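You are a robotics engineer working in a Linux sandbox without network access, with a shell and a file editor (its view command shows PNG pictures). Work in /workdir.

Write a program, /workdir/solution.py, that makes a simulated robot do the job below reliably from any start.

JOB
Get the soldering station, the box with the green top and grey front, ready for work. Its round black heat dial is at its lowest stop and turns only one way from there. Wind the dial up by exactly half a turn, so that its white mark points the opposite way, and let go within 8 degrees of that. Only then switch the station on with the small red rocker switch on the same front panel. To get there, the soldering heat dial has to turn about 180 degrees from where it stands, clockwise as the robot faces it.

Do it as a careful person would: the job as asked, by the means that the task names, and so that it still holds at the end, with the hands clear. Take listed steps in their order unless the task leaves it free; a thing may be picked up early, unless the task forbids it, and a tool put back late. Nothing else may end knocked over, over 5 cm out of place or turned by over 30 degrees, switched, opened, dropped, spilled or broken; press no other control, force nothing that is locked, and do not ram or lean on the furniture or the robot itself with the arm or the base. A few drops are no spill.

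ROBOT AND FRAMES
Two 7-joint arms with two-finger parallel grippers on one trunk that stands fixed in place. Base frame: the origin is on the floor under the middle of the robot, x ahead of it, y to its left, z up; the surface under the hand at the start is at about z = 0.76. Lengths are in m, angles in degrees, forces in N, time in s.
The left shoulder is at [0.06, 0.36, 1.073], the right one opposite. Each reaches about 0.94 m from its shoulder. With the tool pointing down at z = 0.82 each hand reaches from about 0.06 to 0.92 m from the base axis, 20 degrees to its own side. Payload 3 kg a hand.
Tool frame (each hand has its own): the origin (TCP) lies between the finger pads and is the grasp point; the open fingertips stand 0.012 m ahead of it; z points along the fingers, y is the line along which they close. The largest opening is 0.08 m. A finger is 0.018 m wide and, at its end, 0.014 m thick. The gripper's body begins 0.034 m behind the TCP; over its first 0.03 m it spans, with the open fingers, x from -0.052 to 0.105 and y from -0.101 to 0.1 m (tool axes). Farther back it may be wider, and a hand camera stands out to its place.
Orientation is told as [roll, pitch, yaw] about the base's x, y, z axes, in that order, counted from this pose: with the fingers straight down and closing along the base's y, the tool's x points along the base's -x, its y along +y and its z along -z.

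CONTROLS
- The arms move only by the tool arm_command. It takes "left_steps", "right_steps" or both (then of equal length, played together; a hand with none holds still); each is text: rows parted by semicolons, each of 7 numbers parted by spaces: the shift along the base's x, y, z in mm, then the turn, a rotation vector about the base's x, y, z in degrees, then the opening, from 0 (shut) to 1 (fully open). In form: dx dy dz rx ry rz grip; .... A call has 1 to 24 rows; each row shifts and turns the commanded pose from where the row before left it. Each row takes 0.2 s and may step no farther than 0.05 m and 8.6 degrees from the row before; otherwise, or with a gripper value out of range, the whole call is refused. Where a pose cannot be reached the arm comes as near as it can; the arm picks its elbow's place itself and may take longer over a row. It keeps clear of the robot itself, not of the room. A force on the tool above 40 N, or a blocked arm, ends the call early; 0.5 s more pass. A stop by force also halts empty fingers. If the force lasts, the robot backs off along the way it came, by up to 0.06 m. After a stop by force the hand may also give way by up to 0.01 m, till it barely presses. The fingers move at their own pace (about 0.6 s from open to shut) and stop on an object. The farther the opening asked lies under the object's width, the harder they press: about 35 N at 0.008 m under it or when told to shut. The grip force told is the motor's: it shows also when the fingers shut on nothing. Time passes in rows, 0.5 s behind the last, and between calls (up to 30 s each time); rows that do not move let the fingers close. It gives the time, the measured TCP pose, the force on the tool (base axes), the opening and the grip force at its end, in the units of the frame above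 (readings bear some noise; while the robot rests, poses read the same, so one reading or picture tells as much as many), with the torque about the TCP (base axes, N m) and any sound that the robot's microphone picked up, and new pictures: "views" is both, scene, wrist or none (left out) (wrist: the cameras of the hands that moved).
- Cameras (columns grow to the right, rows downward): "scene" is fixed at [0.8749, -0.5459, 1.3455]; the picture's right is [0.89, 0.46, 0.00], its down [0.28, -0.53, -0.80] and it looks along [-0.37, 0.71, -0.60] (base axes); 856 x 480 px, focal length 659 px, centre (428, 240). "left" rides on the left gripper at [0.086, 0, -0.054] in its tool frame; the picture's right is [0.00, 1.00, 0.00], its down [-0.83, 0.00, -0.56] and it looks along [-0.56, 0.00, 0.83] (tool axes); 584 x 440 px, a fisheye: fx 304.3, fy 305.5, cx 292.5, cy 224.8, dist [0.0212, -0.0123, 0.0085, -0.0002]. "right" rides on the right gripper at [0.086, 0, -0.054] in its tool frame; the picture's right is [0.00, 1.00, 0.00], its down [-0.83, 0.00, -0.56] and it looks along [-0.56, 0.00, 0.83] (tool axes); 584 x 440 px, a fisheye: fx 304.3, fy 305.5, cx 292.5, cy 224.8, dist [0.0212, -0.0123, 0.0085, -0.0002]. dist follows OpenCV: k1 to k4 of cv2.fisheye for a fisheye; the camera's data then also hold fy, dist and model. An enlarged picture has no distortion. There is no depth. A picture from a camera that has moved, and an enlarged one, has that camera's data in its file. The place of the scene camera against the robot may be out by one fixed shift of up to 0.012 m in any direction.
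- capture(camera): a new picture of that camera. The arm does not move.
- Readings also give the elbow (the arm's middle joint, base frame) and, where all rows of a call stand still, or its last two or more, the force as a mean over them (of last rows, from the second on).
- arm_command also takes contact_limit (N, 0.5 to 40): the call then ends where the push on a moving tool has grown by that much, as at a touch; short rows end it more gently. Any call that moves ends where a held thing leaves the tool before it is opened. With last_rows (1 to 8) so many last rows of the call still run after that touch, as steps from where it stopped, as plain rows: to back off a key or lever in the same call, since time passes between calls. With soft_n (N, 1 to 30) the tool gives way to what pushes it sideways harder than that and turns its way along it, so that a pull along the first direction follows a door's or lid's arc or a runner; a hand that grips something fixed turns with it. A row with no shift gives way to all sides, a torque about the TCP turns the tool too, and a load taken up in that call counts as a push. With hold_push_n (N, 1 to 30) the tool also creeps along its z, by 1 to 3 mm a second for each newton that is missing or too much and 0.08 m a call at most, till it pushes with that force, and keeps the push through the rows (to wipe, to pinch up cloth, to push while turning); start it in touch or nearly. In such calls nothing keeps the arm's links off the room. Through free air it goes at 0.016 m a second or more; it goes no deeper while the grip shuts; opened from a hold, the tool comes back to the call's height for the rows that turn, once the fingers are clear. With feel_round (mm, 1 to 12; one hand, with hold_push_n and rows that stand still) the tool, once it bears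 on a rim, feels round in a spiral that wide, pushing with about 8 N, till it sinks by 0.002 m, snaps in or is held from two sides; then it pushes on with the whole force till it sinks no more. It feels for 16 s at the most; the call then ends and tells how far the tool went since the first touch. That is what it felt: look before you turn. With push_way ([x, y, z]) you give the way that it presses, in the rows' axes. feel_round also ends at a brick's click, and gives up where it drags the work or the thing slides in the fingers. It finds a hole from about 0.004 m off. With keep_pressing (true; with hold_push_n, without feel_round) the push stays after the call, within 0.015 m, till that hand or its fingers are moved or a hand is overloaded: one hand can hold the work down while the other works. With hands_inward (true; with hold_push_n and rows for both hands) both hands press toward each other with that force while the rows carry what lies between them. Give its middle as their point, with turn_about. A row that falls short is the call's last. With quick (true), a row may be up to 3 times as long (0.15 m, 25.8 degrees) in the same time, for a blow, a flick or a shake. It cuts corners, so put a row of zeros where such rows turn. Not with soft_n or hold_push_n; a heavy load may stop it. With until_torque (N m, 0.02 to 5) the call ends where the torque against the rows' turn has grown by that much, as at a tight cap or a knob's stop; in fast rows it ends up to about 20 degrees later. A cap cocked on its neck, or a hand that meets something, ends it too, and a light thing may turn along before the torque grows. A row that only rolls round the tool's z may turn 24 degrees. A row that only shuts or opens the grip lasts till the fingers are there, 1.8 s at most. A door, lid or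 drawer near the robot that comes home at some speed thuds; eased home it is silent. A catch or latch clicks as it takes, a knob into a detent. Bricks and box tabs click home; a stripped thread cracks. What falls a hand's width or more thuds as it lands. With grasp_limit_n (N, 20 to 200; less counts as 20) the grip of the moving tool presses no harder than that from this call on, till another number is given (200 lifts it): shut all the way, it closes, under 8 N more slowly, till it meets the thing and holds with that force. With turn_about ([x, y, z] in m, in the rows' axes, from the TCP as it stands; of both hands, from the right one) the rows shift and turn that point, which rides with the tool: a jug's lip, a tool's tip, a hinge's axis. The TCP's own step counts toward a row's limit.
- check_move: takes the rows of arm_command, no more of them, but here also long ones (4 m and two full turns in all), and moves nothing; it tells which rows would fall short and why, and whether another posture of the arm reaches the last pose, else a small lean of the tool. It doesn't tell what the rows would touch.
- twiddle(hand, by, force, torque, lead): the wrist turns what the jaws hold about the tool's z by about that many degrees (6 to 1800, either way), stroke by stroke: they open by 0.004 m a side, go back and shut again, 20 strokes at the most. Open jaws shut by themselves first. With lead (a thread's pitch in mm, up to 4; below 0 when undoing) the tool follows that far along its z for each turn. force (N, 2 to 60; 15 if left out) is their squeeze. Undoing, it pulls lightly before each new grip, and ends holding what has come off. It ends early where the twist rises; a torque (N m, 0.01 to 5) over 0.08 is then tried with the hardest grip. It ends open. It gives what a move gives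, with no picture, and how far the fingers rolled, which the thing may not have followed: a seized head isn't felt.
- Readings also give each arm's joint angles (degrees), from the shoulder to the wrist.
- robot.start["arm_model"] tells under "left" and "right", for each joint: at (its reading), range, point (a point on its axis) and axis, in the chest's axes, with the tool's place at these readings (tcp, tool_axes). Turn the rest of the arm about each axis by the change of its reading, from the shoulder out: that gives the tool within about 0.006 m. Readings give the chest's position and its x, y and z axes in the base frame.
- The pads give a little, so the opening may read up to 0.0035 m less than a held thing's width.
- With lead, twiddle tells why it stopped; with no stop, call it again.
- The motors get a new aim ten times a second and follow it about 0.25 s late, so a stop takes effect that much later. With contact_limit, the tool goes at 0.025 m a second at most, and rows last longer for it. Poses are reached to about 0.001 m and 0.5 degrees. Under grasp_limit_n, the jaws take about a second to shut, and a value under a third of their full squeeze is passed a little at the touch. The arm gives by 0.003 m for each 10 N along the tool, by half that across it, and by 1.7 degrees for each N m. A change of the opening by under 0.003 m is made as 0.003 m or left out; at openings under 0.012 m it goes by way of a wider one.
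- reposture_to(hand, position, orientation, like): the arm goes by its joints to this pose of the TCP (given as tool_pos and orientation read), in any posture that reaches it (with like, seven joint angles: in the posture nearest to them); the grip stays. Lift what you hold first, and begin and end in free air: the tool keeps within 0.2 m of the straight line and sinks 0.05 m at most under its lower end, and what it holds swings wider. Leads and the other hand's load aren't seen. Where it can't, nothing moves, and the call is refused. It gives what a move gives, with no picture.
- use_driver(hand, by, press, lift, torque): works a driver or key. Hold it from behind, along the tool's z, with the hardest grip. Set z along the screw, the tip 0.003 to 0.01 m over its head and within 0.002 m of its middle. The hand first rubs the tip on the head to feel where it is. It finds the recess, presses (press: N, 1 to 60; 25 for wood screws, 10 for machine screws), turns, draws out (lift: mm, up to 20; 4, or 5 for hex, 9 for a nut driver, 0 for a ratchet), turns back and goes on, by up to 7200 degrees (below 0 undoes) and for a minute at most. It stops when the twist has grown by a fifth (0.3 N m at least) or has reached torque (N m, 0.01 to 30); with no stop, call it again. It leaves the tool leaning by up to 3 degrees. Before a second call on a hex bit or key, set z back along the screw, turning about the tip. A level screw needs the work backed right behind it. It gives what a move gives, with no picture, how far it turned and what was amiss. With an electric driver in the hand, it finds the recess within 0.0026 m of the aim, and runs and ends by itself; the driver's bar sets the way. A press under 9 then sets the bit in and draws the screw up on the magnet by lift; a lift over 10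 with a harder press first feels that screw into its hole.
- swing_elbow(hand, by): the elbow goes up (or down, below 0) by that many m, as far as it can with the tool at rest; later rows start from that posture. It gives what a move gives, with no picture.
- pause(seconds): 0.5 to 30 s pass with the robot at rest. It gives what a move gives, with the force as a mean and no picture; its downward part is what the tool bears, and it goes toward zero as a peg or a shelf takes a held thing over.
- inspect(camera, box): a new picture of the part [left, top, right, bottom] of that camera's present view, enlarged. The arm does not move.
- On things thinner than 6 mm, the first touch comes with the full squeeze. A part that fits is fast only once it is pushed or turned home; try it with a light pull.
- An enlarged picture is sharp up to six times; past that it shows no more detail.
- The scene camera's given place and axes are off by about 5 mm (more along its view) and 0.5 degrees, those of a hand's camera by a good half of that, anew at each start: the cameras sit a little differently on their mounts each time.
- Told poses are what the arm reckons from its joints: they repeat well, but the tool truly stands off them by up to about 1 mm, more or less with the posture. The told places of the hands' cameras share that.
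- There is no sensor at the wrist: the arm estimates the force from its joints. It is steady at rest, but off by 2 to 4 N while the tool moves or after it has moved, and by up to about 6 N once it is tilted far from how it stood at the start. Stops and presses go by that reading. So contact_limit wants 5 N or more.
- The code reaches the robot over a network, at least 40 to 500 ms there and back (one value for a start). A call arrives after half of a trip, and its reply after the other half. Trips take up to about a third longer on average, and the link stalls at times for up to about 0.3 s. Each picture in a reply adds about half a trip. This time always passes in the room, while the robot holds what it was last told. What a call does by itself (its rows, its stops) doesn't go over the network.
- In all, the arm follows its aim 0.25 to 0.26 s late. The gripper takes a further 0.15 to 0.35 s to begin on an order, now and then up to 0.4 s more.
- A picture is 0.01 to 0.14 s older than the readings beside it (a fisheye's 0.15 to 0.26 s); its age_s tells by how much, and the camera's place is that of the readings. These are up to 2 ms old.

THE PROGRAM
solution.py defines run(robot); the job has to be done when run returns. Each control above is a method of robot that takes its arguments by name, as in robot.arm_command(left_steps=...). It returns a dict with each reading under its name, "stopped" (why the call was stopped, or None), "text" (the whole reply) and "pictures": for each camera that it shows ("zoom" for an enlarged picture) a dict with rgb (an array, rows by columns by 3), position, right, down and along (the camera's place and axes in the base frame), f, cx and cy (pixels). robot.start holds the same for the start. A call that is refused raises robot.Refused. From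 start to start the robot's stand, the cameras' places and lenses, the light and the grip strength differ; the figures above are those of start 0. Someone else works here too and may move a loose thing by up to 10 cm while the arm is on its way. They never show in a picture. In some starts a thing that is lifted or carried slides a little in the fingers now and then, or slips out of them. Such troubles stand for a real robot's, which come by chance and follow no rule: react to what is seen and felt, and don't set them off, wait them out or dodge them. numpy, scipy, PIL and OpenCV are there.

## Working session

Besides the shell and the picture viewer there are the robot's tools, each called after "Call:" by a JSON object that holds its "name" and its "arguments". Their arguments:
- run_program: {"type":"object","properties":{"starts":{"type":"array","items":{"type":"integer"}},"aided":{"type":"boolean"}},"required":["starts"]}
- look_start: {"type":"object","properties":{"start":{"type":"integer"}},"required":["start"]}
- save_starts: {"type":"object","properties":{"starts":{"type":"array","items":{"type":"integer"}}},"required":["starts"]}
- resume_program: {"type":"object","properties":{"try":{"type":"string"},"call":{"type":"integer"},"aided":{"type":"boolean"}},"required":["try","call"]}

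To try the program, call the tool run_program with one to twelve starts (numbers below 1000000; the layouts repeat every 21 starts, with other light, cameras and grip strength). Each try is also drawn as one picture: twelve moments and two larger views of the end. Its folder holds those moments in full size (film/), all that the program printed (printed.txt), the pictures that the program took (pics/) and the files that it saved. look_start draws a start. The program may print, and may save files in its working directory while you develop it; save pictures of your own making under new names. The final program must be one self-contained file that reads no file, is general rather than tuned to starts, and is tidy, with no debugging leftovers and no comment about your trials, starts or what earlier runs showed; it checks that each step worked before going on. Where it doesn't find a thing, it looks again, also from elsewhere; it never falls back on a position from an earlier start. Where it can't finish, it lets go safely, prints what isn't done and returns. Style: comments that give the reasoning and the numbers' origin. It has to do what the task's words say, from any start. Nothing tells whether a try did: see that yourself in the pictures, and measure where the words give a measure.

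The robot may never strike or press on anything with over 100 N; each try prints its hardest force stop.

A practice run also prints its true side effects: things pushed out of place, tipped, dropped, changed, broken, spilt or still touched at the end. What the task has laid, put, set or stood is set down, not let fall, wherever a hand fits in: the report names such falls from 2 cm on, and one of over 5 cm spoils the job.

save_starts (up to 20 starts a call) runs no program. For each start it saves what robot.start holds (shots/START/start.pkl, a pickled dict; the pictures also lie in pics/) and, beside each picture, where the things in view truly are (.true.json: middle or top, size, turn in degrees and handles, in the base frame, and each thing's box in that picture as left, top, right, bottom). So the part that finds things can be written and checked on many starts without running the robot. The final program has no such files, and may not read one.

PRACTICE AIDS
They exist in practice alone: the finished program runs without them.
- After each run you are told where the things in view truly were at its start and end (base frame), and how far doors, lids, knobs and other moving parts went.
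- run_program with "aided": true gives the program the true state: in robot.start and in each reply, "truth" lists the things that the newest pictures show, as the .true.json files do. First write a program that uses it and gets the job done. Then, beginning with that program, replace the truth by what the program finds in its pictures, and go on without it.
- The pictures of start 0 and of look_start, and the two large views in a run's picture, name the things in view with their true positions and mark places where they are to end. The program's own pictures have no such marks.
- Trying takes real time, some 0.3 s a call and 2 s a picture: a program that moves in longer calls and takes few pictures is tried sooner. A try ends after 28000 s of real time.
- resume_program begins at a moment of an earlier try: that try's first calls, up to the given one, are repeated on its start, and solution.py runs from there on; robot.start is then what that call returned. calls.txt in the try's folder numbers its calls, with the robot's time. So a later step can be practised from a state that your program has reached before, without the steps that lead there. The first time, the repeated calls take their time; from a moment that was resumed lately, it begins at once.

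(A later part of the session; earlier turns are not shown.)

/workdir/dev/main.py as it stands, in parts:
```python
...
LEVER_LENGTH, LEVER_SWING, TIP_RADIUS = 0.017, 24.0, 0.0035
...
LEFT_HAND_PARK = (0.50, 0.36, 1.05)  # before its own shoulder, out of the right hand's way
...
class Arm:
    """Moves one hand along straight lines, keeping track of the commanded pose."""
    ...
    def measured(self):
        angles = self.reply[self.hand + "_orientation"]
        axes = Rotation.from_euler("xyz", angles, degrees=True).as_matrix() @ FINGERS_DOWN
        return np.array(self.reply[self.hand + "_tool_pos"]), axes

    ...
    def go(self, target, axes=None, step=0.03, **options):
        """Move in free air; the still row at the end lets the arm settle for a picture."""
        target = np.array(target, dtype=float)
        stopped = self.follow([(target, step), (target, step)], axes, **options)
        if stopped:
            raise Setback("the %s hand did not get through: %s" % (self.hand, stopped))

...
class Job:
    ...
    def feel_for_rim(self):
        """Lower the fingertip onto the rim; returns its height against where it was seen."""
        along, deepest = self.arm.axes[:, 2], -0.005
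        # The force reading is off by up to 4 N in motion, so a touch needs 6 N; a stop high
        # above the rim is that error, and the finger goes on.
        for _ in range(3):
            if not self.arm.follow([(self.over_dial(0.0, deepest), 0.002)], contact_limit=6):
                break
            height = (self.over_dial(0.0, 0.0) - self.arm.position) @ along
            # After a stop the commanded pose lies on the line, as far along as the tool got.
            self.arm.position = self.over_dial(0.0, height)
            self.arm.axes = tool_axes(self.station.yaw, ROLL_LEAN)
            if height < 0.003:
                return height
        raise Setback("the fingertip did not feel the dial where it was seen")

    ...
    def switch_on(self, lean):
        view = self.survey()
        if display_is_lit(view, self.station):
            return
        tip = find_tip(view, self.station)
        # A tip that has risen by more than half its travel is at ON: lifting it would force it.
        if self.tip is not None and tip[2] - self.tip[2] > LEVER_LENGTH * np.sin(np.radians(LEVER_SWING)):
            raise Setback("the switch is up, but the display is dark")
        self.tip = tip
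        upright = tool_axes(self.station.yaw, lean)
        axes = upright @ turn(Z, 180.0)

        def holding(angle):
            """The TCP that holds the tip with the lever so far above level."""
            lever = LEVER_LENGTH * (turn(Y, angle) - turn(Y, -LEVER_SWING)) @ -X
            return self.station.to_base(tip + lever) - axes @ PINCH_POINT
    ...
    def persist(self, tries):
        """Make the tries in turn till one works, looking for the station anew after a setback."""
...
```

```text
truly, at the start (base frame, m): soldering heat dial middle [0.844, 0.008, 0.793], turned to 0.0 degrees (shut 0.0, open 270.0); soldering station switch middle [0.845, -0.053, 0.786], turned to -24.0 degrees (shut -24.0, open 24.0); cell test button middle [0.63, 0.141, 0.784], slid to -0.0 (shut 0.0, open 0.002); silicone ear tip middle [0.58, 0.09, 0.763], turned -98.0 degrees; cell tester middle [0.665, 0.17, 0.786], turned -90.0 degrees; cleaning brush middle [0.56, 0.331, 0.767], turned -88.0 degrees; precision screwdriver middle [0.596, 0.319, 0.764], turned 76.0 degrees; finished repairs tray middle [0.64, -0.41, 0.774], turned -90.0 degrees; metal spudger middle [0.622, 0.314, 0.762], turned -102.0 degrees; soldering iron stand middle [0.692, -0.166, 0.781], turned 180.0 degrees; solder reel middle [0.72, -0.28, 0.774], turned -90.0 degrees; soldering iron middle [0.684, -0.15, 0.794], turned 180.0 degrees; charging circuit board middle [0.595, -0.005, 0.762], turned -104.0 degrees; cleaning cloth middle [0.719, 0.304, 0.772], its own corners [[0.683, 0.37, 0.763], [0.678, 0.364, 0.769], [0.661, 0.359, 0.772], [0.683, 0.37, 0.78]], 28% lying open; white earbud middle [0.682, 0.386, 0.767], turned 162.0 degrees; alcohol dispenser middle [0.745, 0.05, 0.799],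 turned -90.0 degrees
truly, at the end (base frame, m): soldering heat dial middle [0.844, 0.008, 0.793], turned to 178.5 degrees (shut 0.0, open 270.0); soldering station switch middle [0.845, -0.053, 0.795], turned to 24.0 degrees (shut -24.0, open 24.0); alcohol dispenser middle [0.745, 0.05, 0.799], turned -90.0 degrees; soldering iron middle [0.684, -0.15, 0.794], turned 180.0 degrees; length of solder wire middle [0.721, -0.052, 0.76], turned -80.0 degrees; charging circuit board middle [0.66, -0.015, 0.762], turned -82.0 degrees; soldering station middle [0.92, -0.02, 0.805], turned -90.0 degrees; soldering iron stand middle [0.692, -0.166, 0.781], turned 180.0 degrees; charging circuit board middle [0.595, -0.005, 0.762], turned -104.0 degrees; spray bottle trigger middle [0.882, -0.281, 0.985], turned to -0.0 degrees (shut 0.0, open 20.0); cell test button middle [0.63, 0.141, 0.784], slid to -0.0 (shut 0.0, open 0.002); cleaning brush middle [0.56, 0.331, 0.767], turned -88.0 degrees; cell tester middle [0.665, 0.17, 0.786], turned -90.0 degrees; white charging case lid middle [0.824, 0.216, 0.863], turned to -0.0 degrees (shut 0.0, open 105.0); silicone ear tip middle [0.58, 0.09, 0.763], turned -98.0 degrees; precision screwdriver middle [0.596, 0.319, 0.764], turned 76.0 degrees
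truly, parts that move: soldering heat dial turns from 0 (shut) to 270 (open) degrees: 0 at the start, 0 to 178.5 on the way, 178.5 at the end; soldering station switch turns from -24 (shut) to 24 (open) degrees: -24 at the start, -24 to 24 on the way, 24 at the end; cell test button slides from 0 (shut) to 2 (open) mm: -0 at the start, -0 to -0 on the way, -0 at the end; pliers handle turns from 0 (shut) to 25 (open) degrees: -0 at the start, -0 to -0 on the way, -0 at the end; white charging case lid turns from 0 (shut) to 105 (open) degrees: -0 at the start, -0 to -0 on the way, -0 at the end; spray bottle trigger turns from 0 (shut) to 20 (open) degrees: -0 at the start, -0 to -0 on the way, -0 at the end
The dial is wound up by 177.4 degrees and the station is on.
{'fit_pads': [1.0], 'find_station': [0.97], 'refit_station': 0.89, 'find_dial': 0.88, 'read_mark': 1.0, 'angle': [0.0, 38.5, 73.0, 109.0, 144.7, 178.4, 177.1, 177.4], 'rim': [0.1], 'lit': [(0.0, 0.1), (0.37, 2.6), (0.31, 2.9)], 'find_tip': 1.0, 'w': [0.0062]}

start 108: the program ran to its end; ended at 131 s after 82 calls; force stops 0; side effects: none; picture: runs/013_start108/film.png
truly, at the start (base frame, m): soldering heat dial middle [0.794, 0.008, 0.793], turned to 0.0 degrees (shut 0.0, open 270.0); soldering station switch middle [0.795, -0.053, 0.786], turned to -24.0 degrees (shut -24.0, open 24.0); white charging case lid middle [0.774, 0.216, 0.863], turned to -0.0 degrees (shut 0.0, open 105.0); earbud charging case middle [0.797, 0.222, 0.863], turned 104.0 degrees; cell tester middle [0.615, 0.17, 0.786], turned -90.0 degrees; solder reel middle [0.67, -0.28, 0.774], turned -90.0 degrees; cleaning cloth middle [0.669, 0.304, 0.772], its own corners [[0.633, 0.37, 0.763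], [0.628, 0.364, 0.769], [0.611, 0.359, 0.772], [0.633, 0.37, 0.78]], 28% lying open; spray bottle trigger middle [0.833, -0.281, 0.985], turned to -0.0 degrees (shut 0.0, open 20.0); cell test button middle [0.58, 0.141, 0.784], slid to -0.0 (shut 0.0, open 0.002); soldering iron middle [0.634, -0.15, 0.794], turned -180.0 degrees; soldering iron stand middle [0.642, -0.166, 0.781], turned -180.0 degrees; finished repairs tray middle [0.59, -0.41, 0.774], turned -90.0 degrees; spray bottle middle [0.82, -0.315, 0.895], turned -110.0 degrees; metal spudger middle [0.572, 0.315, 0.762], turned -102.0 degrees; precision screwdriver middle [0.546, 0.319, 0.764], turned 76.0 degrees; red phone side button middle [0.854, 0.338, 0.855], slid to -0.0 (shut 0.0, open 0.001)
truly, at the end (base frame, m): soldering heat dial middle [0.793, 0.007, 0.793], turned to 180.0 degrees (shut 0.0, open 270.0); soldering station switch middle [0.795, -0.054, 0.795], turned to 23.9 degrees (shut -24.0, open 24.0); alcohol dispenser middle [0.695, 0.05, 0.799], turned -90.0 degrees; soldering iron middle [0.634, -0.15, 0.794], turned -180.0 degrees; length of solder wire middle [0.671, -0.051, 0.76], turned -80.0 degrees; charging circuit board middle [0.61, -0.015, 0.762], turned -82.0 degrees; soldering station middle [0.87, -0.02, 0.805], turned -90.0 degrees; soldering iron stand middle [0.642, -0.166, 0.781], turned -180.0 degrees; charging circuit board middle [0.545, -0.005, 0.762], turned -104.0 degrees; spray bottle trigger middle [0.833, -0.281, 0.985], turned to -0.0 degrees (shut 0.0, open 20.0); cleaning brush middle [0.51, 0.331, 0.767], turned -88.0 degrees; cell test button middle [0.58, 0.141, 0.784], slid to -0.0 (shut 0.0, open 0.002); cell tester middle [0.615, 0.17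, 0.786], turned -90.0 degrees; precision screwdriver middle [0.546, 0.319, 0.764], turned 76.0 degrees; silicone ear tip middle [0.53, 0.09, 0.763], turned -98.0 degrees; white charging case lid middle [0.774, 0.216, 0.863], turned to -0.0 degrees (shut 0.0, open 105.0)
truly, parts that move: soldering heat dial turns from 0 (shut) to 270 (open) degrees: 0 at the start, 0 to 180 on the way, 180 at the end; soldering station switch turns from -24 (shut) to 24 (open) degrees: -24 at the start, -24 to 23.9 on the way, 23.9 at the end; white charging case lid turns from 0 (shut) to 105 (open) degrees: -0 at the start, -0 to -0 on the way, -0 at the end; spray bottle trigger turns from 0 (shut) to 20 (open) degrees: -0 at the start, -0 to -0 on the way, -0 at the end; cell test button slides from 0 (shut) to 2 (open) mm: -0 at the start, -0 to -0 on the way, -0 at the end; red phone side button slides from 0 (shut) to 1 (open) mm: -0 at the start, -0 to -0 on the way, -0 at the end; pliers handle turns from 0 (shut) to 25 (open) degrees: -0 at the start, -0 to -0 on the way, -0 at the end
Trying again: the fingertip did not feel the dial where it was seen.
Trying again: the fingertip did not feel the dial where it was seen.
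Trying again: the fingertip did not feel the dial where it was seen.
The dial is wound up by 180.0 degrees and the station is on.
{'fit_pads': [1.0], 'find_station': [0.95, 0.95, 0.97, 0.91], 'refit_station': 0.88, 'find_dial': 0.88, 'read_mark': 0.92, 'angle': [0.0, 0.1, 0.1, 0.0, 37.7, 74.1, 108.3, 145.8, 180.0, 179.5, 180.0], 'rim': [-0.2], 'lit': [(0.0, 0.1), (0.38, 2.7), (0.39, 2.6)], 'find_tip': 1.0, 'w': [0.0063]}

start 109: the program ran to its end; ended at 83 s after 46 calls; force stops 0; side effects: none; picture: runs/013_start109/film.png
truly, at the start (base frame, m): soldering heat dial middle [0.794, 0.058, 0.793], turned to 0.0 degrees (shut 0.0, open 270.0); soldering station switch middle [0.795, -0.003, 0.786], turned to -24.0 degrees (shut -24.0, open 24.0); solder reel middle [0.67, -0.23, 0.774], turned -90.0 degrees; soldering iron middle [0.634, -0.1, 0.794], turned -180.0 degrees; soldering iron stand middle [0.642, -0.116, 0.781], turned -180.0 degrees; spray bottle trigger middle [0.833, -0.231, 0.985], turned to -0.0 degrees (shut 0.0, open 20.0); cell test button middle [0.58, 0.191, 0.784], slid to -0.0 (shut 0.0, open 0.002); cell tester middle [0.615, 0.22, 0.786], turned -90.0 degrees; finished repairs tray middle [0.59, -0.36, 0.774], turned -90.0 degrees; spray bottle middle [0.82, -0.265, 0.895], turned -110.0 degrees; precision screwdriver middle [0.546, 0.369, 0.764], turned 76.0 degrees; cleaning brush middle [0.51, 0.381, 0.767], turned -88.0 degrees; metal spudger middle [0.572, 0.365, 0.762], turned -102.0 degrees; silicone ear tip middle [0.53, 0.14, 0.763], turned -98.0 degrees; cleaning cloth middle [0.669, 0.354, 0.772], its own corners [[0.633, 0.42, 0.763], [0.628, 0.414, 0.769], [0.611, 0.409, 0.772], [0.633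, 0.42, 0.78]], 28% lying open; white charging case lid middle [0.774, 0.266, 0.863], turned to -0.0 degrees (shut 0.0, open 105.0)
truly, at the end (base frame, m): soldering heat dial middle [0.794, 0.058, 0.793], turned to 180.5 degrees (shut 0.0, open 270.0); soldering station switch middle [0.795, -0.003, 0.795], turned to 23.9 degrees (shut -24.0, open 24.0); alcohol dispenser middle [0.695, 0.1, 0.799], turned -90.0 degrees; soldering iron middle [0.634, -0.1, 0.794], turned -180.0 degrees; length of solder wire middle [0.671, -0.001, 0.76], turned -80.0 degrees; charging circuit board middle [0.61, 0.035, 0.762], turned -82.0 degrees; soldering station middle [0.87, 0.03, 0.805], turned -90.0 degrees; soldering iron stand middle [0.642, -0.116, 0.781], turned -180.0 degrees; charging circuit board middle [0.545, 0.045, 0.762], turned -104.0 degrees; spray bottle trigger middle [0.833, -0.231, 0.985], turned to -0.0 degrees (shut 0.0, open 20.0); cleaning brush middle [0.51, 0.381, 0.767], turned -88.0 degrees; cell test button middle [0.58, 0.191, 0.784], slid to -0.0 (shut 0.0, open 0.002); precision screwdriver middle [0.546, 0.369, 0.764], turned 76.0 degrees; cell tester middle [0.615, 0.22, 0.786], turned -90.0 degrees; silicone ear tip middle [0.53, 0.14, 0.763], turned -98.0 degrees; white charging case lid middle [0.774, 0.266, 0.863], turned to -0.0 degrees (shut 0.0, open 105.0)
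truly, parts that move: soldering heat dial turns from 0 (shut) to 270 (open) degrees: 0 at the start, 0 to 180.5 on the way, 180.5 at the end; soldering station switch turns from -24 (shut) to 24 (open) degrees: -24 at the start, -24 to 23.9 on the way, 23.9 at the end; spray bottle trigger turns from 0 (shut) to 20 (open) degrees: -0 at the start, -0 to -0 on the way, -0 at the end; cell test button slides from 0 (shut) to 2 (open) mm: -0 at the start, -0 to -0 on the way, -0 at the end; white charging case lid turns from 0 (shut) to 105 (open) degrees: -0 at the start, -0 to -0 on the way, -0 at the end
The dial is wound up by 180.3 degrees and the station is on.
{'fit_pads': [0.93], 'find_station': [0.95], 'refit_station': 0.89, 'find_dial': 0.91, 'read_mark': 0.92, 'angle': [0.0, 38.6, 75.3, 109.0, 146.1, 180.3, 179.1, 180.3], 'rim': [-0.7], 'lit': [(0.0, 0.2), (0.38, 2.5), (0.35, 2.5)], 'find_tip': 1.0, 'w': [0.0064]}

start 110: the program ran to its end; ended at 98 s after 46 calls; force stops 0; side effects: none; picture: runs/013_start110/film.png
truly, at the start (base frame, m): soldering heat dial middle [0.844, 0.008, 0.793], turned to 0.0 degrees (shut 0.0, open 270.0); soldering station switch middle [0.845, -0.053, 0.786], turned to -24.0 degrees (shut -24.0, open 24.0); solder reel middle [0.72, -0.28, 0.774], turned -90.0 degrees; cell test button middle [0.63, 0.141, 0.784], slid to -0.0 (shut 0.0, open 0.002); soldering iron middle [0.684, -0.15, 0.794], turned -180.0 degrees; soldering iron stand middle [0.692, -0.166, 0.781], turned -180.0 degrees; finished repairs tray middle [0.64, -0.41, 0.774], turned -90.0 degrees; cleaning brush middle [0.56, 0.331, 0.767], turned -88.0 degrees; cell tester middle [0.665, 0.17, 0.786], turned -90.0 degrees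; precision screwdriver middle [0.596, 0.319, 0.764], turned 76.0 degrees; spray bottle trigger middle [0.883, -0.281, 0.985], turned to -0.0 degrees (shut 0.0, open 20.0); silicone ear tip middle [0.58, 0.09, 0.763], turned -98.0 degrees; metal spudger middle [0.622, 0.315, 0.762], turned -102.0 degrees; spray bottle middle [0.87, -0.315, 0.895], turned -110.0 degrees; cleaning cloth middle [0.719, 0.304, 0.772], its own corners [[0.683, 0.37, 0.763], [0.678, 0.364, 0.769], [0.661, 0.359, 0.772], [0.683, 0.37, 0.78]], 28% lying open; white earbud middle [0.682, 0.386, 0.767], turned 162.0 degrees
truly, at the end (base frame, m): soldering heat dial middle [0.844, 0.008, 0.793], turned to 181.9 degrees (shut 0.0, open 270.0); soldering station switch middle [0.845, -0.053, 0.795], turned to 24.0 degrees (shut -24.0, open 24.0); alcohol dispenser middle [0.745, 0.05, 0.799], turned -90.0 degrees; soldering iron middle [0.684, -0.15, 0.794], turned -180.0 degrees; length of solder wire middle [0.721, -0.051, 0.76], turned -80.0 degrees; charging circuit board middle [0.66, -0.015, 0.762], turned -82.0 degrees; soldering station middle [0.92, -0.02, 0.805], turned -90.0 degrees; soldering iron stand middle [0.692, -0.166, 0.781], turned -180.0 degrees; charging circuit board middle [0.595, -0.005, 0.762], turned -104.0 degrees; spray bottle trigger middle [0.883, -0.281, 0.985], turned to -0.0 degrees (shut 0.0, open 20.0); cell test button middle [0.63, 0.141, 0.784], slid to -0.0 (shut 0.0, open 0.002); cleaning brush middle [0.56, 0.331, 0.767], turned -88.0 degrees; cell tester middle [0.665, 0.17, 0.786], turned -90.0 degrees; white charging case lid middle [0.824, 0.216, 0.863], turned to -0.0 degrees (shut 0.0, open 105.0); silicone ear tip middle [0.58, 0.09, 0.763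], turned -98.0 degrees; precision screwdriver middle [0.596, 0.319, 0.764], turned 76.0 degrees
truly, parts that move: soldering heat dial turns from 0 (shut) to 270 (open) degrees: 0 at the start, 0 to 181.9 on the way, 181.9 at the end; soldering station switch turns from -24 (shut) to 24 (open) degrees: -24 at the start, -24 to 24 on the way, 24 at the end; cell test button slides from 0 (shut) to 2 (open) mm: -0 at the start, -0 to -0 on the way, -0 at the end; spray bottle trigger turns from 0 (shut) to 20 (open) degrees: -0 at the start, -0 to -0 on the way, -0 at the end; pliers handle turns from 0 (shut) to 25 (open) degrees: -0 at the start, -0 to -0 on the way, -0 at the end; white charging case lid turns from 0 (shut) to 105 (open) degrees: -0 at the start, -0 to -0 on the way, -0 at the end
The dial is wound up by 181.8 degrees and the station is on.
{'fit_pads': [1.0], 'find_station': [0.95], 'refit_station': 0.88, 'find_dial': 0.88, 'read_mark': 0.92, 'angle': [0.0, 43.3, 74.8, 108.3, 144.8, 182.0, 181.0, 181.8], 'rim': [-1.4], 'lit': [(0.0, 0.2), (0.42, 3.4), (0.46, 3.2)], 'find_tip': 1.0, 'w': [0.0064]}

start 111: the program ran to its end; ended at 83 s after 46 calls; force stops 0; side effects: none; picture: runs/013_start111/film.png
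truly, at the start (base frame, m): soldering heat dial middle [0.794, 0.008, 0.793], turned to 0.0 degrees (shut 0.0, open 270.0); soldering station switch middle [0.795, -0.053, 0.786], turned to -24.0 degrees (shut -24.0, open 24.0); cell test button middle [0.58, 0.141, 0.784], slid to -0.0 (shut 0.0, open 0.002); cell tester middle [0.615, 0.17, 0.786], turned -90.0 degrees; spray bottle trigger middle [0.832, -0.281, 0.985], turned to -0.0 degrees (shut 0.0, open 20.0); silicone ear tip middle [0.53, 0.09, 0.763], turned -98.0 degrees; white charging case lid middle [0.774, 0.216, 0.863], turned to -0.0 degrees (shut 0.0, open 105.0); alcohol dispenser middle [0.695, 0.05, 0.799], turned -90.0 degrees; solder reel middle [0.67, -0.28, 0.774], turned -90.0 degrees; finished repairs tray middle [0.59, -0.41, 0.774], turned -90.0 degrees; precision screwdriver middle [0.546, 0.319, 0.764], turned 76.0 degrees; earbud charging case middle [0.797, 0.222, 0.863], turned 104.0 degrees; spray bottle middle [0.82, -0.315, 0.895], turned -110.0 degrees; metal spudger middle [0.572, 0.314, 0.762], turned -102.0 degrees; cleaning cloth middle [0.669, 0.304, 0.772], its own corners [[0.633, 0.37, 0.763], [0.628, 0.364, 0.769], [0.611, 0.359, 0.772], [0.633, 0.37, 0.78]], 28% lying open; cleaning brush middle [0.51, 0.331, 0.767], turned -88.0 degrees
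truly, at the end (base frame, m): soldering heat dial middle [0.794, 0.008, 0.793], turned to 182.0 degrees (shut 0.0, open 270.0); soldering station switch middle [0.795, -0.053, 0.795], turned to 23.8 degrees (shut -24.0, open 24.0); alcohol dispenser middle [0.695, 0.05, 0.799], turned -90.0 degrees; soldering iron middle [0.634, -0.15, 0.794], turned 180.0 degrees; length of solder wire middle [0.671, -0.052, 0.76], turned -80.0 degrees; charging circuit board middle [0.61, -0.015, 0.762], turned -82.0 degrees; soldering station middle [0.87, -0.02, 0.805], turned -90.0 degrees; soldering iron stand middle [0.642, -0.166, 0.781], turned 180.0 degrees; charging circuit board middle [0.545, -0.005, 0.762], turned -104.0 degrees; cell test button middle [0.58, 0.141, 0.784], slid to -0.0 (shut 0.0, open 0.002); spray bottle trigger middle [0.832, -0.281, 0.985], turned to -0.0 degrees (shut 0.0, open 20.0); cleaning brush middle [0.51, 0.331, 0.767], turned -88.0 degrees; cell tester middle [0.615, 0.17, 0.786], turned -90.0 degrees; white charging case lid middle [0.774, 0.216, 0.863], turned to -0.0 degrees (shut 0.0, open 105.0); silicone ear tip middle [0.53, 0.09, 0.763], turned -98.0 degrees; precision screwdriver middle [0.546, 0.319, 0.764], turned 76.0 degrees
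truly, parts that move: soldering heat dial turns from 0 (shut) to 270 (open) degrees: 0 at the start, 0 to 182 on the way, 182 at the end; soldering station switch turns from -24 (shut) to 24 (open) degrees: -24 at the start, -24 to 23.8 on the way, 23.8 at the end; cell test button slides from 0 (shut) to 2 (open) mm: -0 at the start, -0 to -0 on the way, -0 at the end; spray bottle trigger turns from 0 (shut) to 20 (open) degrees: -0 at the start, -0 to -0 on the way, -0 at the end; white charging case lid turns from 0 (shut) to 105 (open) degrees: -0 at the start, -0 to -0 on the way, -0 at the end; pliers handle turns from 0 (shut) to 25 (open) degrees: -0 at the start, -0 to -0 on the way, -0 at the end
The dial is wound up by 181.2 degrees and the station is on.
{'fit_pads': [1.0], 'find_station': [0.94], 'refit_station': 0.88, 'find_dial': 0.94, 'read_mark': 1.0, 'angle': [0.0, 37.4, 73.5, 105.8, 146.3, 182.0, 181.6, 181.2], 'rim': [-0.6], 'lit': [(0.0, 0.1), (0.38, 2.9), (0.39, 2.9)], 'find_tip': 1.0, 'w': [0.0064]}

start 121: the program ran to its end; ended at 90 s after 46 calls; force stops 0; side effects: none; picture: runs/013_start121/film.png
truly, at the start (base frame, m): soldering heat dial middle [0.894, -0.042, 0.793], turned to 0.0 degrees (shut 0.0, open 270.0); soldering station switch middle [0.895, -0.103, 0.786], turned to -24.0 degrees (shut -24.0, open 24.0); cell test button middle [0.68, 0.091, 0.784], slid to -0.0 (shut 0.0, open 0.002); cell tester middle [0.715, 0.12, 0.786], turned -90.0 degrees; precision screwdriver middle [0.646, 0.269, 0.764], turned 76.0 degrees; cleaning brush middle [0.61, 0.281, 0.767], turned -88.0 degrees; silicone ear tip middle [0.63, 0.04, 0.763], turned -98.0 degrees; metal spudger middle [0.672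, 0.264, 0.762], turned -102.0 degrees; finished repairs tray middle [0.69, -0.46, 0.774], turned -90.0 degrees; cleaning cloth middle [0.769, 0.254, 0.772], its own corners [[0.733, 0.319, 0.763], [0.728, 0.314, 0.769], [0.711, 0.309, 0.772], [0.733, 0.32, 0.78]], 28% lying open; soldering iron stand middle [0.742, -0.216, 0.781], turned 180.0 degrees; solder reel middle [0.77, -0.33, 0.774], turned -90.0 degrees; white charging case lid middle [0.874, 0.166, 0.863], turned to -0.0 degrees (shut 0.0, open 105.0); white earbud middle [0.732, 0.336, 0.767], turned 162.0 degrees; charging circuit board middle [0.645, -0.055, 0.762], turned -104.0 degrees; alcohol dispenser middle [0.795, 0.0, 0.799], turned -90.0 degrees
truly, at the end (base frame, m): soldering heat dial middle [0.894, -0.042, 0.793], turned to 178.5 degrees (shut 0.0, open 270.0); soldering station switch middle [0.895, -0.103, 0.795], turned to 23.9 degrees (shut -24.0, open 24.0); alcohol dispenser middle [0.795, 0.0, 0.799], turned -90.0 degrees; soldering iron middle [0.734, -0.2, 0.794], turned 180.0 degrees; length of solder wire middle [0.771, -0.102, 0.76], turned -80.0 degrees; charging circuit board middle [0.71, -0.065, 0.762], turned -82.0 degrees; soldering station middle [0.97, -0.07, 0.805], turned -90.0 degrees; soldering iron stand middle [0.742, -0.216, 0.781], turned 180.0 degrees; charging circuit board middle [0.645, -0.055, 0.762], turned -104.0 degrees; spray bottle trigger middle [0.932, -0.331, 0.985], turned to -0.0 degrees (shut 0.0, open 20.0); cell test button middle [0.68, 0.091, 0.784], slid to -0.0 (shut 0.0, open 0.002); cell tester middle [0.715, 0.12, 0.786], turned -90.0 degrees; white charging case lid middle [0.874, 0.166, 0.863], turned to -0.0 degrees (shut 0.0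, open 105.0); silicone ear tip middle [0.63, 0.04, 0.763], turned -98.0 degrees; earbud charging case middle [0.897, 0.172, 0.863], turned 104.0 degrees; cleaning brush middle [0.61, 0.281, 0.767], turned -88.0 degrees
truly, parts that move: soldering heat dial turns from 0 (shut) to 270 (open) degrees: 0 at the start, 0 to 178.5 on the way, 178.5 at the end; soldering station switch turns from -24 (shut) to 24 (open) degrees: -24 at the start, -24 to 23.9 on the way, 23.9 at the end; cell test button slides from 0 (shut) to 2 (open) mm: -0 at the start, -0 to -0 on the way, -0 at the end; white charging case lid turns from 0 (shut) to 105 (open) degrees: -0 at the start, -0 to -0 on the way, -0 at the end; blue charging case lid turns from 0 (shut) to 105 (open) degrees: -0 at the start, -0 to -0 on the way, -0 at the end; pliers handle turns from 0 (shut) to 25 (open) degrees: -0 at the start, -0 to -0 on the way, -0 at the end; spray bottle trigger turns from 0 (shut) to 20 (open) degrees: -0 at the start, -0 to -0 on the way, -0 at the end
The dial is wound up by 178.6 degrees and the station is on.
{'fit_pads': [1.0], 'find_station': [0.95], 'refit_station': 0.89, 'find_dial': 0.91, 'read_mark': 1.0, 'angle': [0.0, 39.7, 71.4, 107.0, 144.5, 178.5, 177.6, 178.6], 'rim': [-0.0], 'lit': [(0.0, 0.1), (0.36, 2.8), (0.34, 2.8)], 'find_tip': 1.0, 'w': [0.0062]}
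```

```bash
cd /workdir; sed -n 8,30p runs/013_start108/calls.txt | tr '\n' ';'
cat > dev/f2.py <<'E'

_fol=Arm.follow
def _fo2(self,path,axes=None,**o):
    r=_fol(self,path,axes,**o)
    if o.get('contact_limit')==6:
        p,_=self.measured(); print('feel',r,'left %.1f mm'%((path[-1][0]-p)@self.axes[:,2]*1000),self.reply['right_ft_force'],self.reply['right_torque'],self.reply['t'])
    elif o.get('contact_limit'): print('move',r,self.reply['right_ft_force'])
    return r
Arm.follow=_fo2
Job.do=lambda self:(Arm(self.robot,"left").go(LEFT_HAND_PARK),self.persist([self.wind_dial]*4))
E
cat dev/main.py dev/log.py dev/f2.py > solution.py
```

```text
8 9.0 s inspect;9 12.5 s arm_command;10 12.6 s inspect;11 15.1 s arm_command;12 16.3 s arm_command;13 17.8 s arm_command;14 19.6 s arm_command;15 21.2 s arm_command;16 21.2 s capture;17 23.2 s arm_command;18 23.3 s inspect;19 25.1 s arm_command;20 25.2 s inspect;21 29.4 s arm_command;22 29.4 s inspect;23 31.9 s arm_command;24 33.1 s arm_command;25 34.9 s arm_command;26 36.4 s arm_command;27 37.8 s arm_command;28 37.9 s capture;29 39.8 s arm_command;30 39.9 s inspect;
```

Call:
{"name": "run_program", "arguments": {"starts": [108]}}

```text
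start 108: the program ran to its end; ended at 44 s after 26 calls; force stops 0; side effects: none; picture: runs/014_start108/film.png
truly, at the start (base frame, m): soldering heat dial middle [0.794, 0.008, 0.793], turned to 0.0 degrees (shut 0.0, open 270.0); soldering station switch middle [0.795, -0.053, 0.786], turned to -24.0 degrees (shut -24.0, open 24.0); white charging case lid middle [0.774, 0.216, 0.863], turned to -0.0 degrees (shut 0.0, open 105.0); earbud charging case middle [0.797, 0.222, 0.863], turned 104.0 degrees; cell tester middle [0.615, 0.17, 0.786], turned -90.0 degrees; solder reel middle [0.67, -0.28, 0.774], turned -90.0 degrees; cleaning cloth middle [0.669, 0.304, 0.772], its own corners [[0.633, 0.37, 0.763], [0.628, 0.364, 0.769], [0.611, 0.359, 0.772], [0.633, 0.37, 0.78]], 28% lying open; spray bottle trigger middle [0.833, -0.281, 0.985], turned to -0.0 degrees (shut 0.0, open 20.0); cell test button middle [0.58, 0.141, 0.784], slid to -0.0 (shut 0.0, open 0.002); soldering iron middle [0.634, -0.15, 0.794], turned -180.0 degrees; soldering iron stand middle [0.642, -0.166, 0.781], turned -180.0 degrees; finished repairs tray middle [0.59, -0.41, 0.774], turned -90.0 degrees; spray bottle middle [0.82, -0.315, 0.895], turned -110.0 degrees; metal spudger middle [0.572, 0.315, 0.762], turned -102.0 degrees; precision screwdriver middle [0.546, 0.319, 0.764], turned 76.0 degrees; red phone side button middle [0.854, 0.338, 0.855], slid to -0.0 (shut 0.0, open 0.001)
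truly, at the end (base frame, m): soldering heat dial middle [0.794, 0.008, 0.793], turned to 180.4 degrees (shut 0.0, open 270.0); soldering station switch middle [0.795, -0.053, 0.786], turned to -24.0 degrees (shut -24.0, open 24.0); alcohol dispenser middle [0.695, 0.05, 0.799], turned -90.0 degrees; soldering iron middle [0.634, -0.15, 0.794], turned -180.0 degrees; length of solder wire middle [0.671, -0.051, 0.76], turned -80.0 degrees; charging circuit board middle [0.61, -0.015, 0.762], turned -82.0 degrees; soldering station middle [0.87, -0.02, 0.805], turned -90.0 degrees; soldering iron stand middle [0.642, -0.166, 0.781], turned -180.0 degrees; charging circuit board middle [0.545, -0.005, 0.762], turned -104.0 degrees; spray bottle trigger middle [0.833, -0.281, 0.985], turned to -0.0 degrees (shut 0.0, open 20.0); cleaning brush middle [0.51, 0.331, 0.767], turned -88.0 degrees; cell test button middle [0.58, 0.141, 0.784], slid to -0.0 (shut 0.0, open 0.002); cell tester middle [0.615, 0.17, 0.786], turned -90.0 degrees; precision screwdriver middle [0.546, 0.319, 0.764], turned 76.0 degrees; white charging case lid middle [0.774, 0.216, 0.863], turned to -0.0 degrees (shut 0.0, open 105.0); silicone ear tip middle [0.53, 0.09, 0.763], turned -98.0 degrees
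truly, parts that move: soldering heat dial turns from 0 (shut) to 270 (open) degrees: 0 at the start, 0 to 180.4 on the way, 180.4 at the end; soldering station switch turns from -24 (shut) to 24 (open) degrees: -24 at the start, -24 to -24 on the way, -24 at the end; white charging case lid turns from 0 (shut) to 105 (open) degrees: -0 at the start, -0 to -0 on the way, -0 at the end; spray bottle trigger turns from 0 (shut) to 20 (open) degrees: -0 at the start, -0 to -0 on the way, -0 at the end; cell test button slides from 0 (shut) to 2 (open) mm: -0 at the start, -0 to -0 on the way, -0 at the end; red phone side button slides from 0 (shut) to 1 (open) mm: -0 at the start, -0 to -0 on the way, -0 at the end; pliers handle turns from 0 (shut) to 25 (open) degrees: -0 at the start, -0 to -0 on the way, -0 at the end
move None [1.7, 0.3, -1.0]
feel stopped in row 9 (right hand): the force on the tool changed by as much as was asked; the commanded pose now lies on the row's line, as far along as the tool got left 4.8 mm [0.6, -1.5, -0.7] [0.1, 0.03, 0.21] 15.6
move None [-0.8, 1.0, -2.7]
move None [0.7, 0.5, -3.0]
move None [0.4, 0.6, -0.3]
move None [0.6, 1.6, -2.4]
move None [3.0, -0.1, -2.0]
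{'fit_pads': [1.0], 'find_station': [0.94], 'refit_station': 0.98, 'find_dial': 0.88, 'read_mark': 1.0, 'angle': [0.0, 40.3, 73.2, 110.1, 148.4, 180.5, 180.2], 'rim': [-0.3]}
```

```bash
cd /workdir; python3 - <<'E'
s=open('dev/main.py').read()
def rep(a,b):
    global s
    assert s.count(a)==1,a
    s=s.replace(a,b)
rep('''        along, deepest = self.arm.axes[:, 2], -0.005
''','''        along = self.arm.axes[:, 2]
        # A touch shows only when the aim is 0.005 m past it (the arm's lag and give together),
        # and the rim may lie 0.004 m lower than it was seen.
        deepest = -0.009
''')
rep('''        if self.tip is not None and tip[2] - self.tip[2] > LEVER_LENGTH * np.sin(np.radians(LEVER_SWING)):
''','''        half_travel = LEVER_LENGTH * np.sin(np.radians(LEVER_SWING))
        if self.tip is not None and tip[2] - self.tip[2] > half_travel:
''')
open('dev/main.py','w').write(s)
E
awk 'length>100{print FILENAME": "FNR": "length}' dev/main.py; python3 -m pyflakes dev/main.py 2>&1 | head; sed -n 455,720p dev/main.py
```

```text
dev/main.py: 280: 101
dev/main.py: 347: 101
python3.13: No module named pyflakes

    def close(self, station, middle, half):
        """An enlarged view of a square about a point of the station."""
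        corners = station.to_base(middle + grid([0.0], [-half, half], [-half, half]))
        position, axes = self.arm.measured()
        return self.corrected(self.enlarge((corners - position) @ axes))


# ---------------------------------------------------------------- the job

class Job:
    def __init__(self, robot):
        self.robot = robot
        self.arm = Arm(robot, "right")
        self.camera = HandCamera(robot, self.arm)
        self.station = self.dial = self.tip = None
        self.setbacks = 0
        self.first_mark = None  # the mark's direction at the lowest stop
        self.way_out = []  # poses that lead back into free air, the next one last
        self.to_do = ["wind the dial up by half a turn", "switch the station on",
                      "check both at the end"]

    # -- getting there and back

    def advance(self, target, axes=None, **options):
        """Move on toward the panel, remembering the way back."""
        self.way_out.append((self.arm.position, self.arm.axes))
        self.arm.go(target, axes, **options)

    def withdraw(self):
        """Let go, and go back the way the hand came; open fully only once it is clear."""
        if self.arm.grip < PINCH_GRIP:
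            self.arm.set_grip(PINCH_GRIP)
        while self.way_out:
            self.arm.go(*self.way_out[-1], step=0.015)
            self.way_out.pop()
        if self.arm.grip < 1.0:
            self.arm.set_grip(1.0)

    def face_panel(self, viewpoint):
        self.arm.go(self.station.to_base(viewpoint), tool_axes(self.station.yaw, ROLL_LEAN))

    def look_at_panel(self):
        """A close picture of the panel; brings the station's pose up to date."""
        view = self.camera.close(self.station, np.array([0.0, 0.0, STATION_HEIGHT / 2]), 0.08)
        self.station = refit_station(view, self.station)
        if self.station is None:
            raise Setback("the station's panel is not where it was seen")
        return view

    def search(self):
        for position, yaw in LOOKOUTS:
            self.arm.go(position, tool_axes(yaw, 25.0))
            if not self.camera.calibrated:
                self.camera.calibrate()
            self.station = find_station(self.camera.wide())
            if self.station:
                return
        raise Setback("the station is not to be seen from any lookout")

    def survey(self):
        """Find the station if need be, then its panel and dial in a close picture."""
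        if self.station is None or not self.camera.calibrated:
            self.search()
            self.face_panel(DISTANT_VIEWPOINT)
            if not self.camera.calibrated:
                self.camera.calibrate()
            if not self.camera.calibrated:
                raise Setback("the hand's camera does not make out the fingers")
            self.look_at_panel()
        self.face_panel(VIEWPOINTS[self.setbacks % len(VIEWPOINTS)])
        view = self.look_at_panel()
        self.dial = find_dial(view, self.station)
        return view

    # -- the dial

    def over_dial(self, offset, height):
        """The TCP that puts the left fingertip's middle so far left of and above the rim."""
        axes = tool_axes(0.0, ROLL_LEAN)
        # The flat fingertip touches the ellipsoid where their normals agree.
        rim = self.dial - DIAL_RADII * unit(DIAL_RADII * axes[:, 2])
        fingertip = [0.0, (MAX_OPENING + FINGER_THICKNESS) / 2 - offset, FINGERTIP_Z + height]
        return self.station.to_base(rim - axes @ fingertip)

    def turned(self, view):
        """How far the dial is up from its stop; its whole travel lies within -45 to 315."""
        mark = read_mark(view, self.station, self.dial)
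        if self.first_mark is None:
            self.first_mark = mark
        return 135.0 + wrap(mark - self.first_mark - 135.0)

    def look_at_dial(self):
        view = self.camera.close(self.station, self.dial, 0.026)
        dial = find_dial(view, self.station, near=self.dial)
        if np.linalg.norm(dial - self.dial) > 0.003:
            raise Setback("the dial is not where it was seen")
        return self.turned(view)

    def feel_for_rim(self):
        """Lower the fingertip onto the rim; returns its height against where it was seen."""
        along = self.arm.axes[:, 2]
        # A touch shows only when the aim is 0.005 m past it (the arm's lag and give together),
        # and the rim may lie 0.004 m lower than it was seen.
        deepest = -0.009
        # The force reading is off by up to 4 N in motion, so a touch needs 6 N; a stop high
        # above the rim is that error, and the finger goes on.
        for _ in range(3):
            if not self.arm.follow([(self.over_dial(0.0, deepest), 0.002)], contact_limit=6):
                break
            height = (self.over_dial(0.0, 0.0) - self.arm.position) @ along
            # After a stop the commanded pose lies on the line, as far along as the tool got.
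            self.arm.position = self.over_dial(0.0, height)
            self.arm.axes = tool_axes(self.station.yaw, ROLL_LEAN)
            if height < 0.003:
                return height
        raise Setback("the fingertip did not feel the dial where it was seen")

    def stroke(self, length, rim, press):
        """Roll the rim's top to the right (clockwise), or back if the length is negative."""
        def at(offset, height, step):
            return self.over_dial(offset, rim + height), step

        begin, end = length / 2, -length / 2
        # The repeated points let the arm, which runs 0.25 s late, finish one leg before the next.
        path = [at(begin, 0.003, 0.005), at(begin, 0.003, 0.005),
                at(begin, -press, 0.002), at(begin, -press, 0.002),
                at(end, -press, 0.002), at(end, -press, 0.002),
                at(end, 0.003, 0.002), at(0.0, LOOK_HEIGHT, 0.005), at(0.0, LOOK_HEIGHT, 0.005)]
        stopped = self.arm.follow(path, contact_limit=22)
        if stopped:
            raise Setback("a stroke on the dial ended early: " + stopped)

    def roll_dial(self, angle):
        """Stroke and look in turn, from this angle till the mark points the opposite way."""
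        self.way_out.append((self.arm.position, self.arm.axes))
        rim, press = self.feel_for_rim(), PRESS
        losses = {1.0: STROKE_LOSS, -1.0: 0.0}  # by the stroke's way; each stroke corrects them
        per_degree = np.radians(DIAL_RADIUS)
        for _ in range(16):  # five full strokes make half a turn; the rest are for trimming
            way, to_go = np.sign(HALF_TURN - angle), abs(HALF_TURN - angle)
            # Equal parts keep the last stroke from being a short one.
            part = to_go / np.ceil(to_go / (STROKE / per_degree - STROKE_LOSS))
            self.stroke(way * (part + losses[way]) * per_degree, rim, press)
            before, angle = angle, self.look_at_dial()
            if abs(HALF_TURN - angle) <= AIM:
                return
            lack = part - way * (angle - before)
            if lack < 10.0:  # a stroke is good to a few degrees; more than this is a slip
                losses[way] = np.clip(losses[way] + lack / 2, 0.0, 2 * STROKE_LOSS)
            elif press < MAX_PRESS:
                press += 0.001
            else:
                raise Setback("the dial does not follow the finger")

    def wind_dial(self):
        self.survey()
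        self.advance(self.over_dial(0.0, LOOK_HEIGHT), tool_axes(self.station.yaw, ROLL_LEAN),
                     step=0.005, contact_limit=10)
        angle = self.look_at_dial()
        if abs(HALF_TURN - angle) > AIM:
            self.roll_dial(angle)
        self.withdraw()
        angle = self.turned(self.survey())
        # From up here the mark reads to 2 degrees, so that much is kept in hand.
        if abs(HALF_TURN - angle) > TOLERANCE - 2.0:
            raise Setback("the dial stands at %.0f degrees" % angle)

    # -- the switch

    def switch_on(self, lean):
        view = self.survey()
        if display_is_lit(view, self.station):
            return
        tip = find_tip(view, self.station)
        # A tip that has risen by more than half its travel is at ON: lifting it would force it.
        half_travel = LEVER_LENGTH * np.sin(np.radians(LEVER_SWING))
        if self.tip is not None and tip[2] - self.tip[2] > half_travel:
            raise Setback("the switch is up, but the display is dark")
        self.tip = tip
        upright = tool_axes(self.station.yaw, lean)
        axes = upright @ turn(Z, 180.0)

        def holding(angle):
            """The TCP that holds the tip with the lever so far above level."""
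            lever = LEVER_LENGTH * (turn(Y, angle) - turn(Y, -LEVER_SWING)) @ -X
            return self.station.to_base(tip + lever) - axes @ PINCH_POINT

        # Turn the camera to the top well above the bench, the way that the wrist has room for.
        aloft = holding(-LEVER_SWING) - 0.17 * axes[:, 2]
        self.advance(aloft, upright)
        self.arm.grip = PINCH_GRIP
        self.advance(aloft, upright @ turn(Z, -90.0))
        self.advance(aloft, axes)
        self.advance(holding(-LEVER_SWING) - 0.08 * axes[:, 2])
        self.advance(holding(-LEVER_SWING), step=0.005, contact_limit=10)
        self.arm.set_grip(0.0, grasp_limit_n=20)  # the lightest grip there is
        if not TIP_RADIUS < self.arm.opening < 3 * TIP_RADIUS:
            raise Setback("the fingers did not close on the switch's tip")
        # The lever snaps over against about 5 N. Whether it got there shows on the display.
        self.arm.follow([(holding(angle), 0.002) for angle in around(0.0, LEVER_SWING, 8.0)],
                        contact_limit=15)
        self.withdraw()
        if not display_is_lit(self.survey(), self.station):
            raise Setback("the display stayed dark")

    # -- the whole

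    def check_result(self):
        view = self.survey()
        angle = self.turned(view)
        if abs(angle - HALF_TURN) > TOLERANCE or not display_is_lit(view, self.station):
            raise Setback("the dial stands at %.0f degrees, or the display is dark" % angle)
        print("The dial is wound up by %.1f degrees and the station is on." % angle)

    def persist(self, tries):
        """Make the tries in turn till one works, looking for the station anew after a setback."""
        for number, attempt in enumerate(tries, 1):
            try:
                attempt()
                self.to_do.pop(0)
                return
            except Setback as setback:
                if number == len(tries):
                    raise
                print("Trying again: %s." % setback)
                self.step_back()
                self.station = None
                self.setbacks += 1

    def step_back(self):
        """Withdraw, and rise clear of everything on the bench."""
        self.withdraw()
        if self.arm.position[2] < BENCH_Z + 0.18:
            self.arm.go(self.arm.position - 0.12 * self.arm.axes[:, 2])

    def do(self):
        Arm(self.robot, "left").go(LEFT_HAND_PARK)
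        self.persist([self.wind_dial] * 4)
        self.persist([lambda lean=lean: self.switch_on(lean)
                      for lean in PINCH_LEANS[:1] + PINCH_LEANS])
        self.persist([self.check_result] * 2)


def run(robot):
    job = Job(robot)
    try:
        job.do()
    except (Setback, robot.Refused) as trouble:
        print("Stopped: %s. Not done: %s." % (trouble, "; ".join(job.to_do)))
    try:
        job.step_back()
    except (Setback, robot.Refused) as trouble:
        print("The hand could not go all the way back: %s." % trouble)
```

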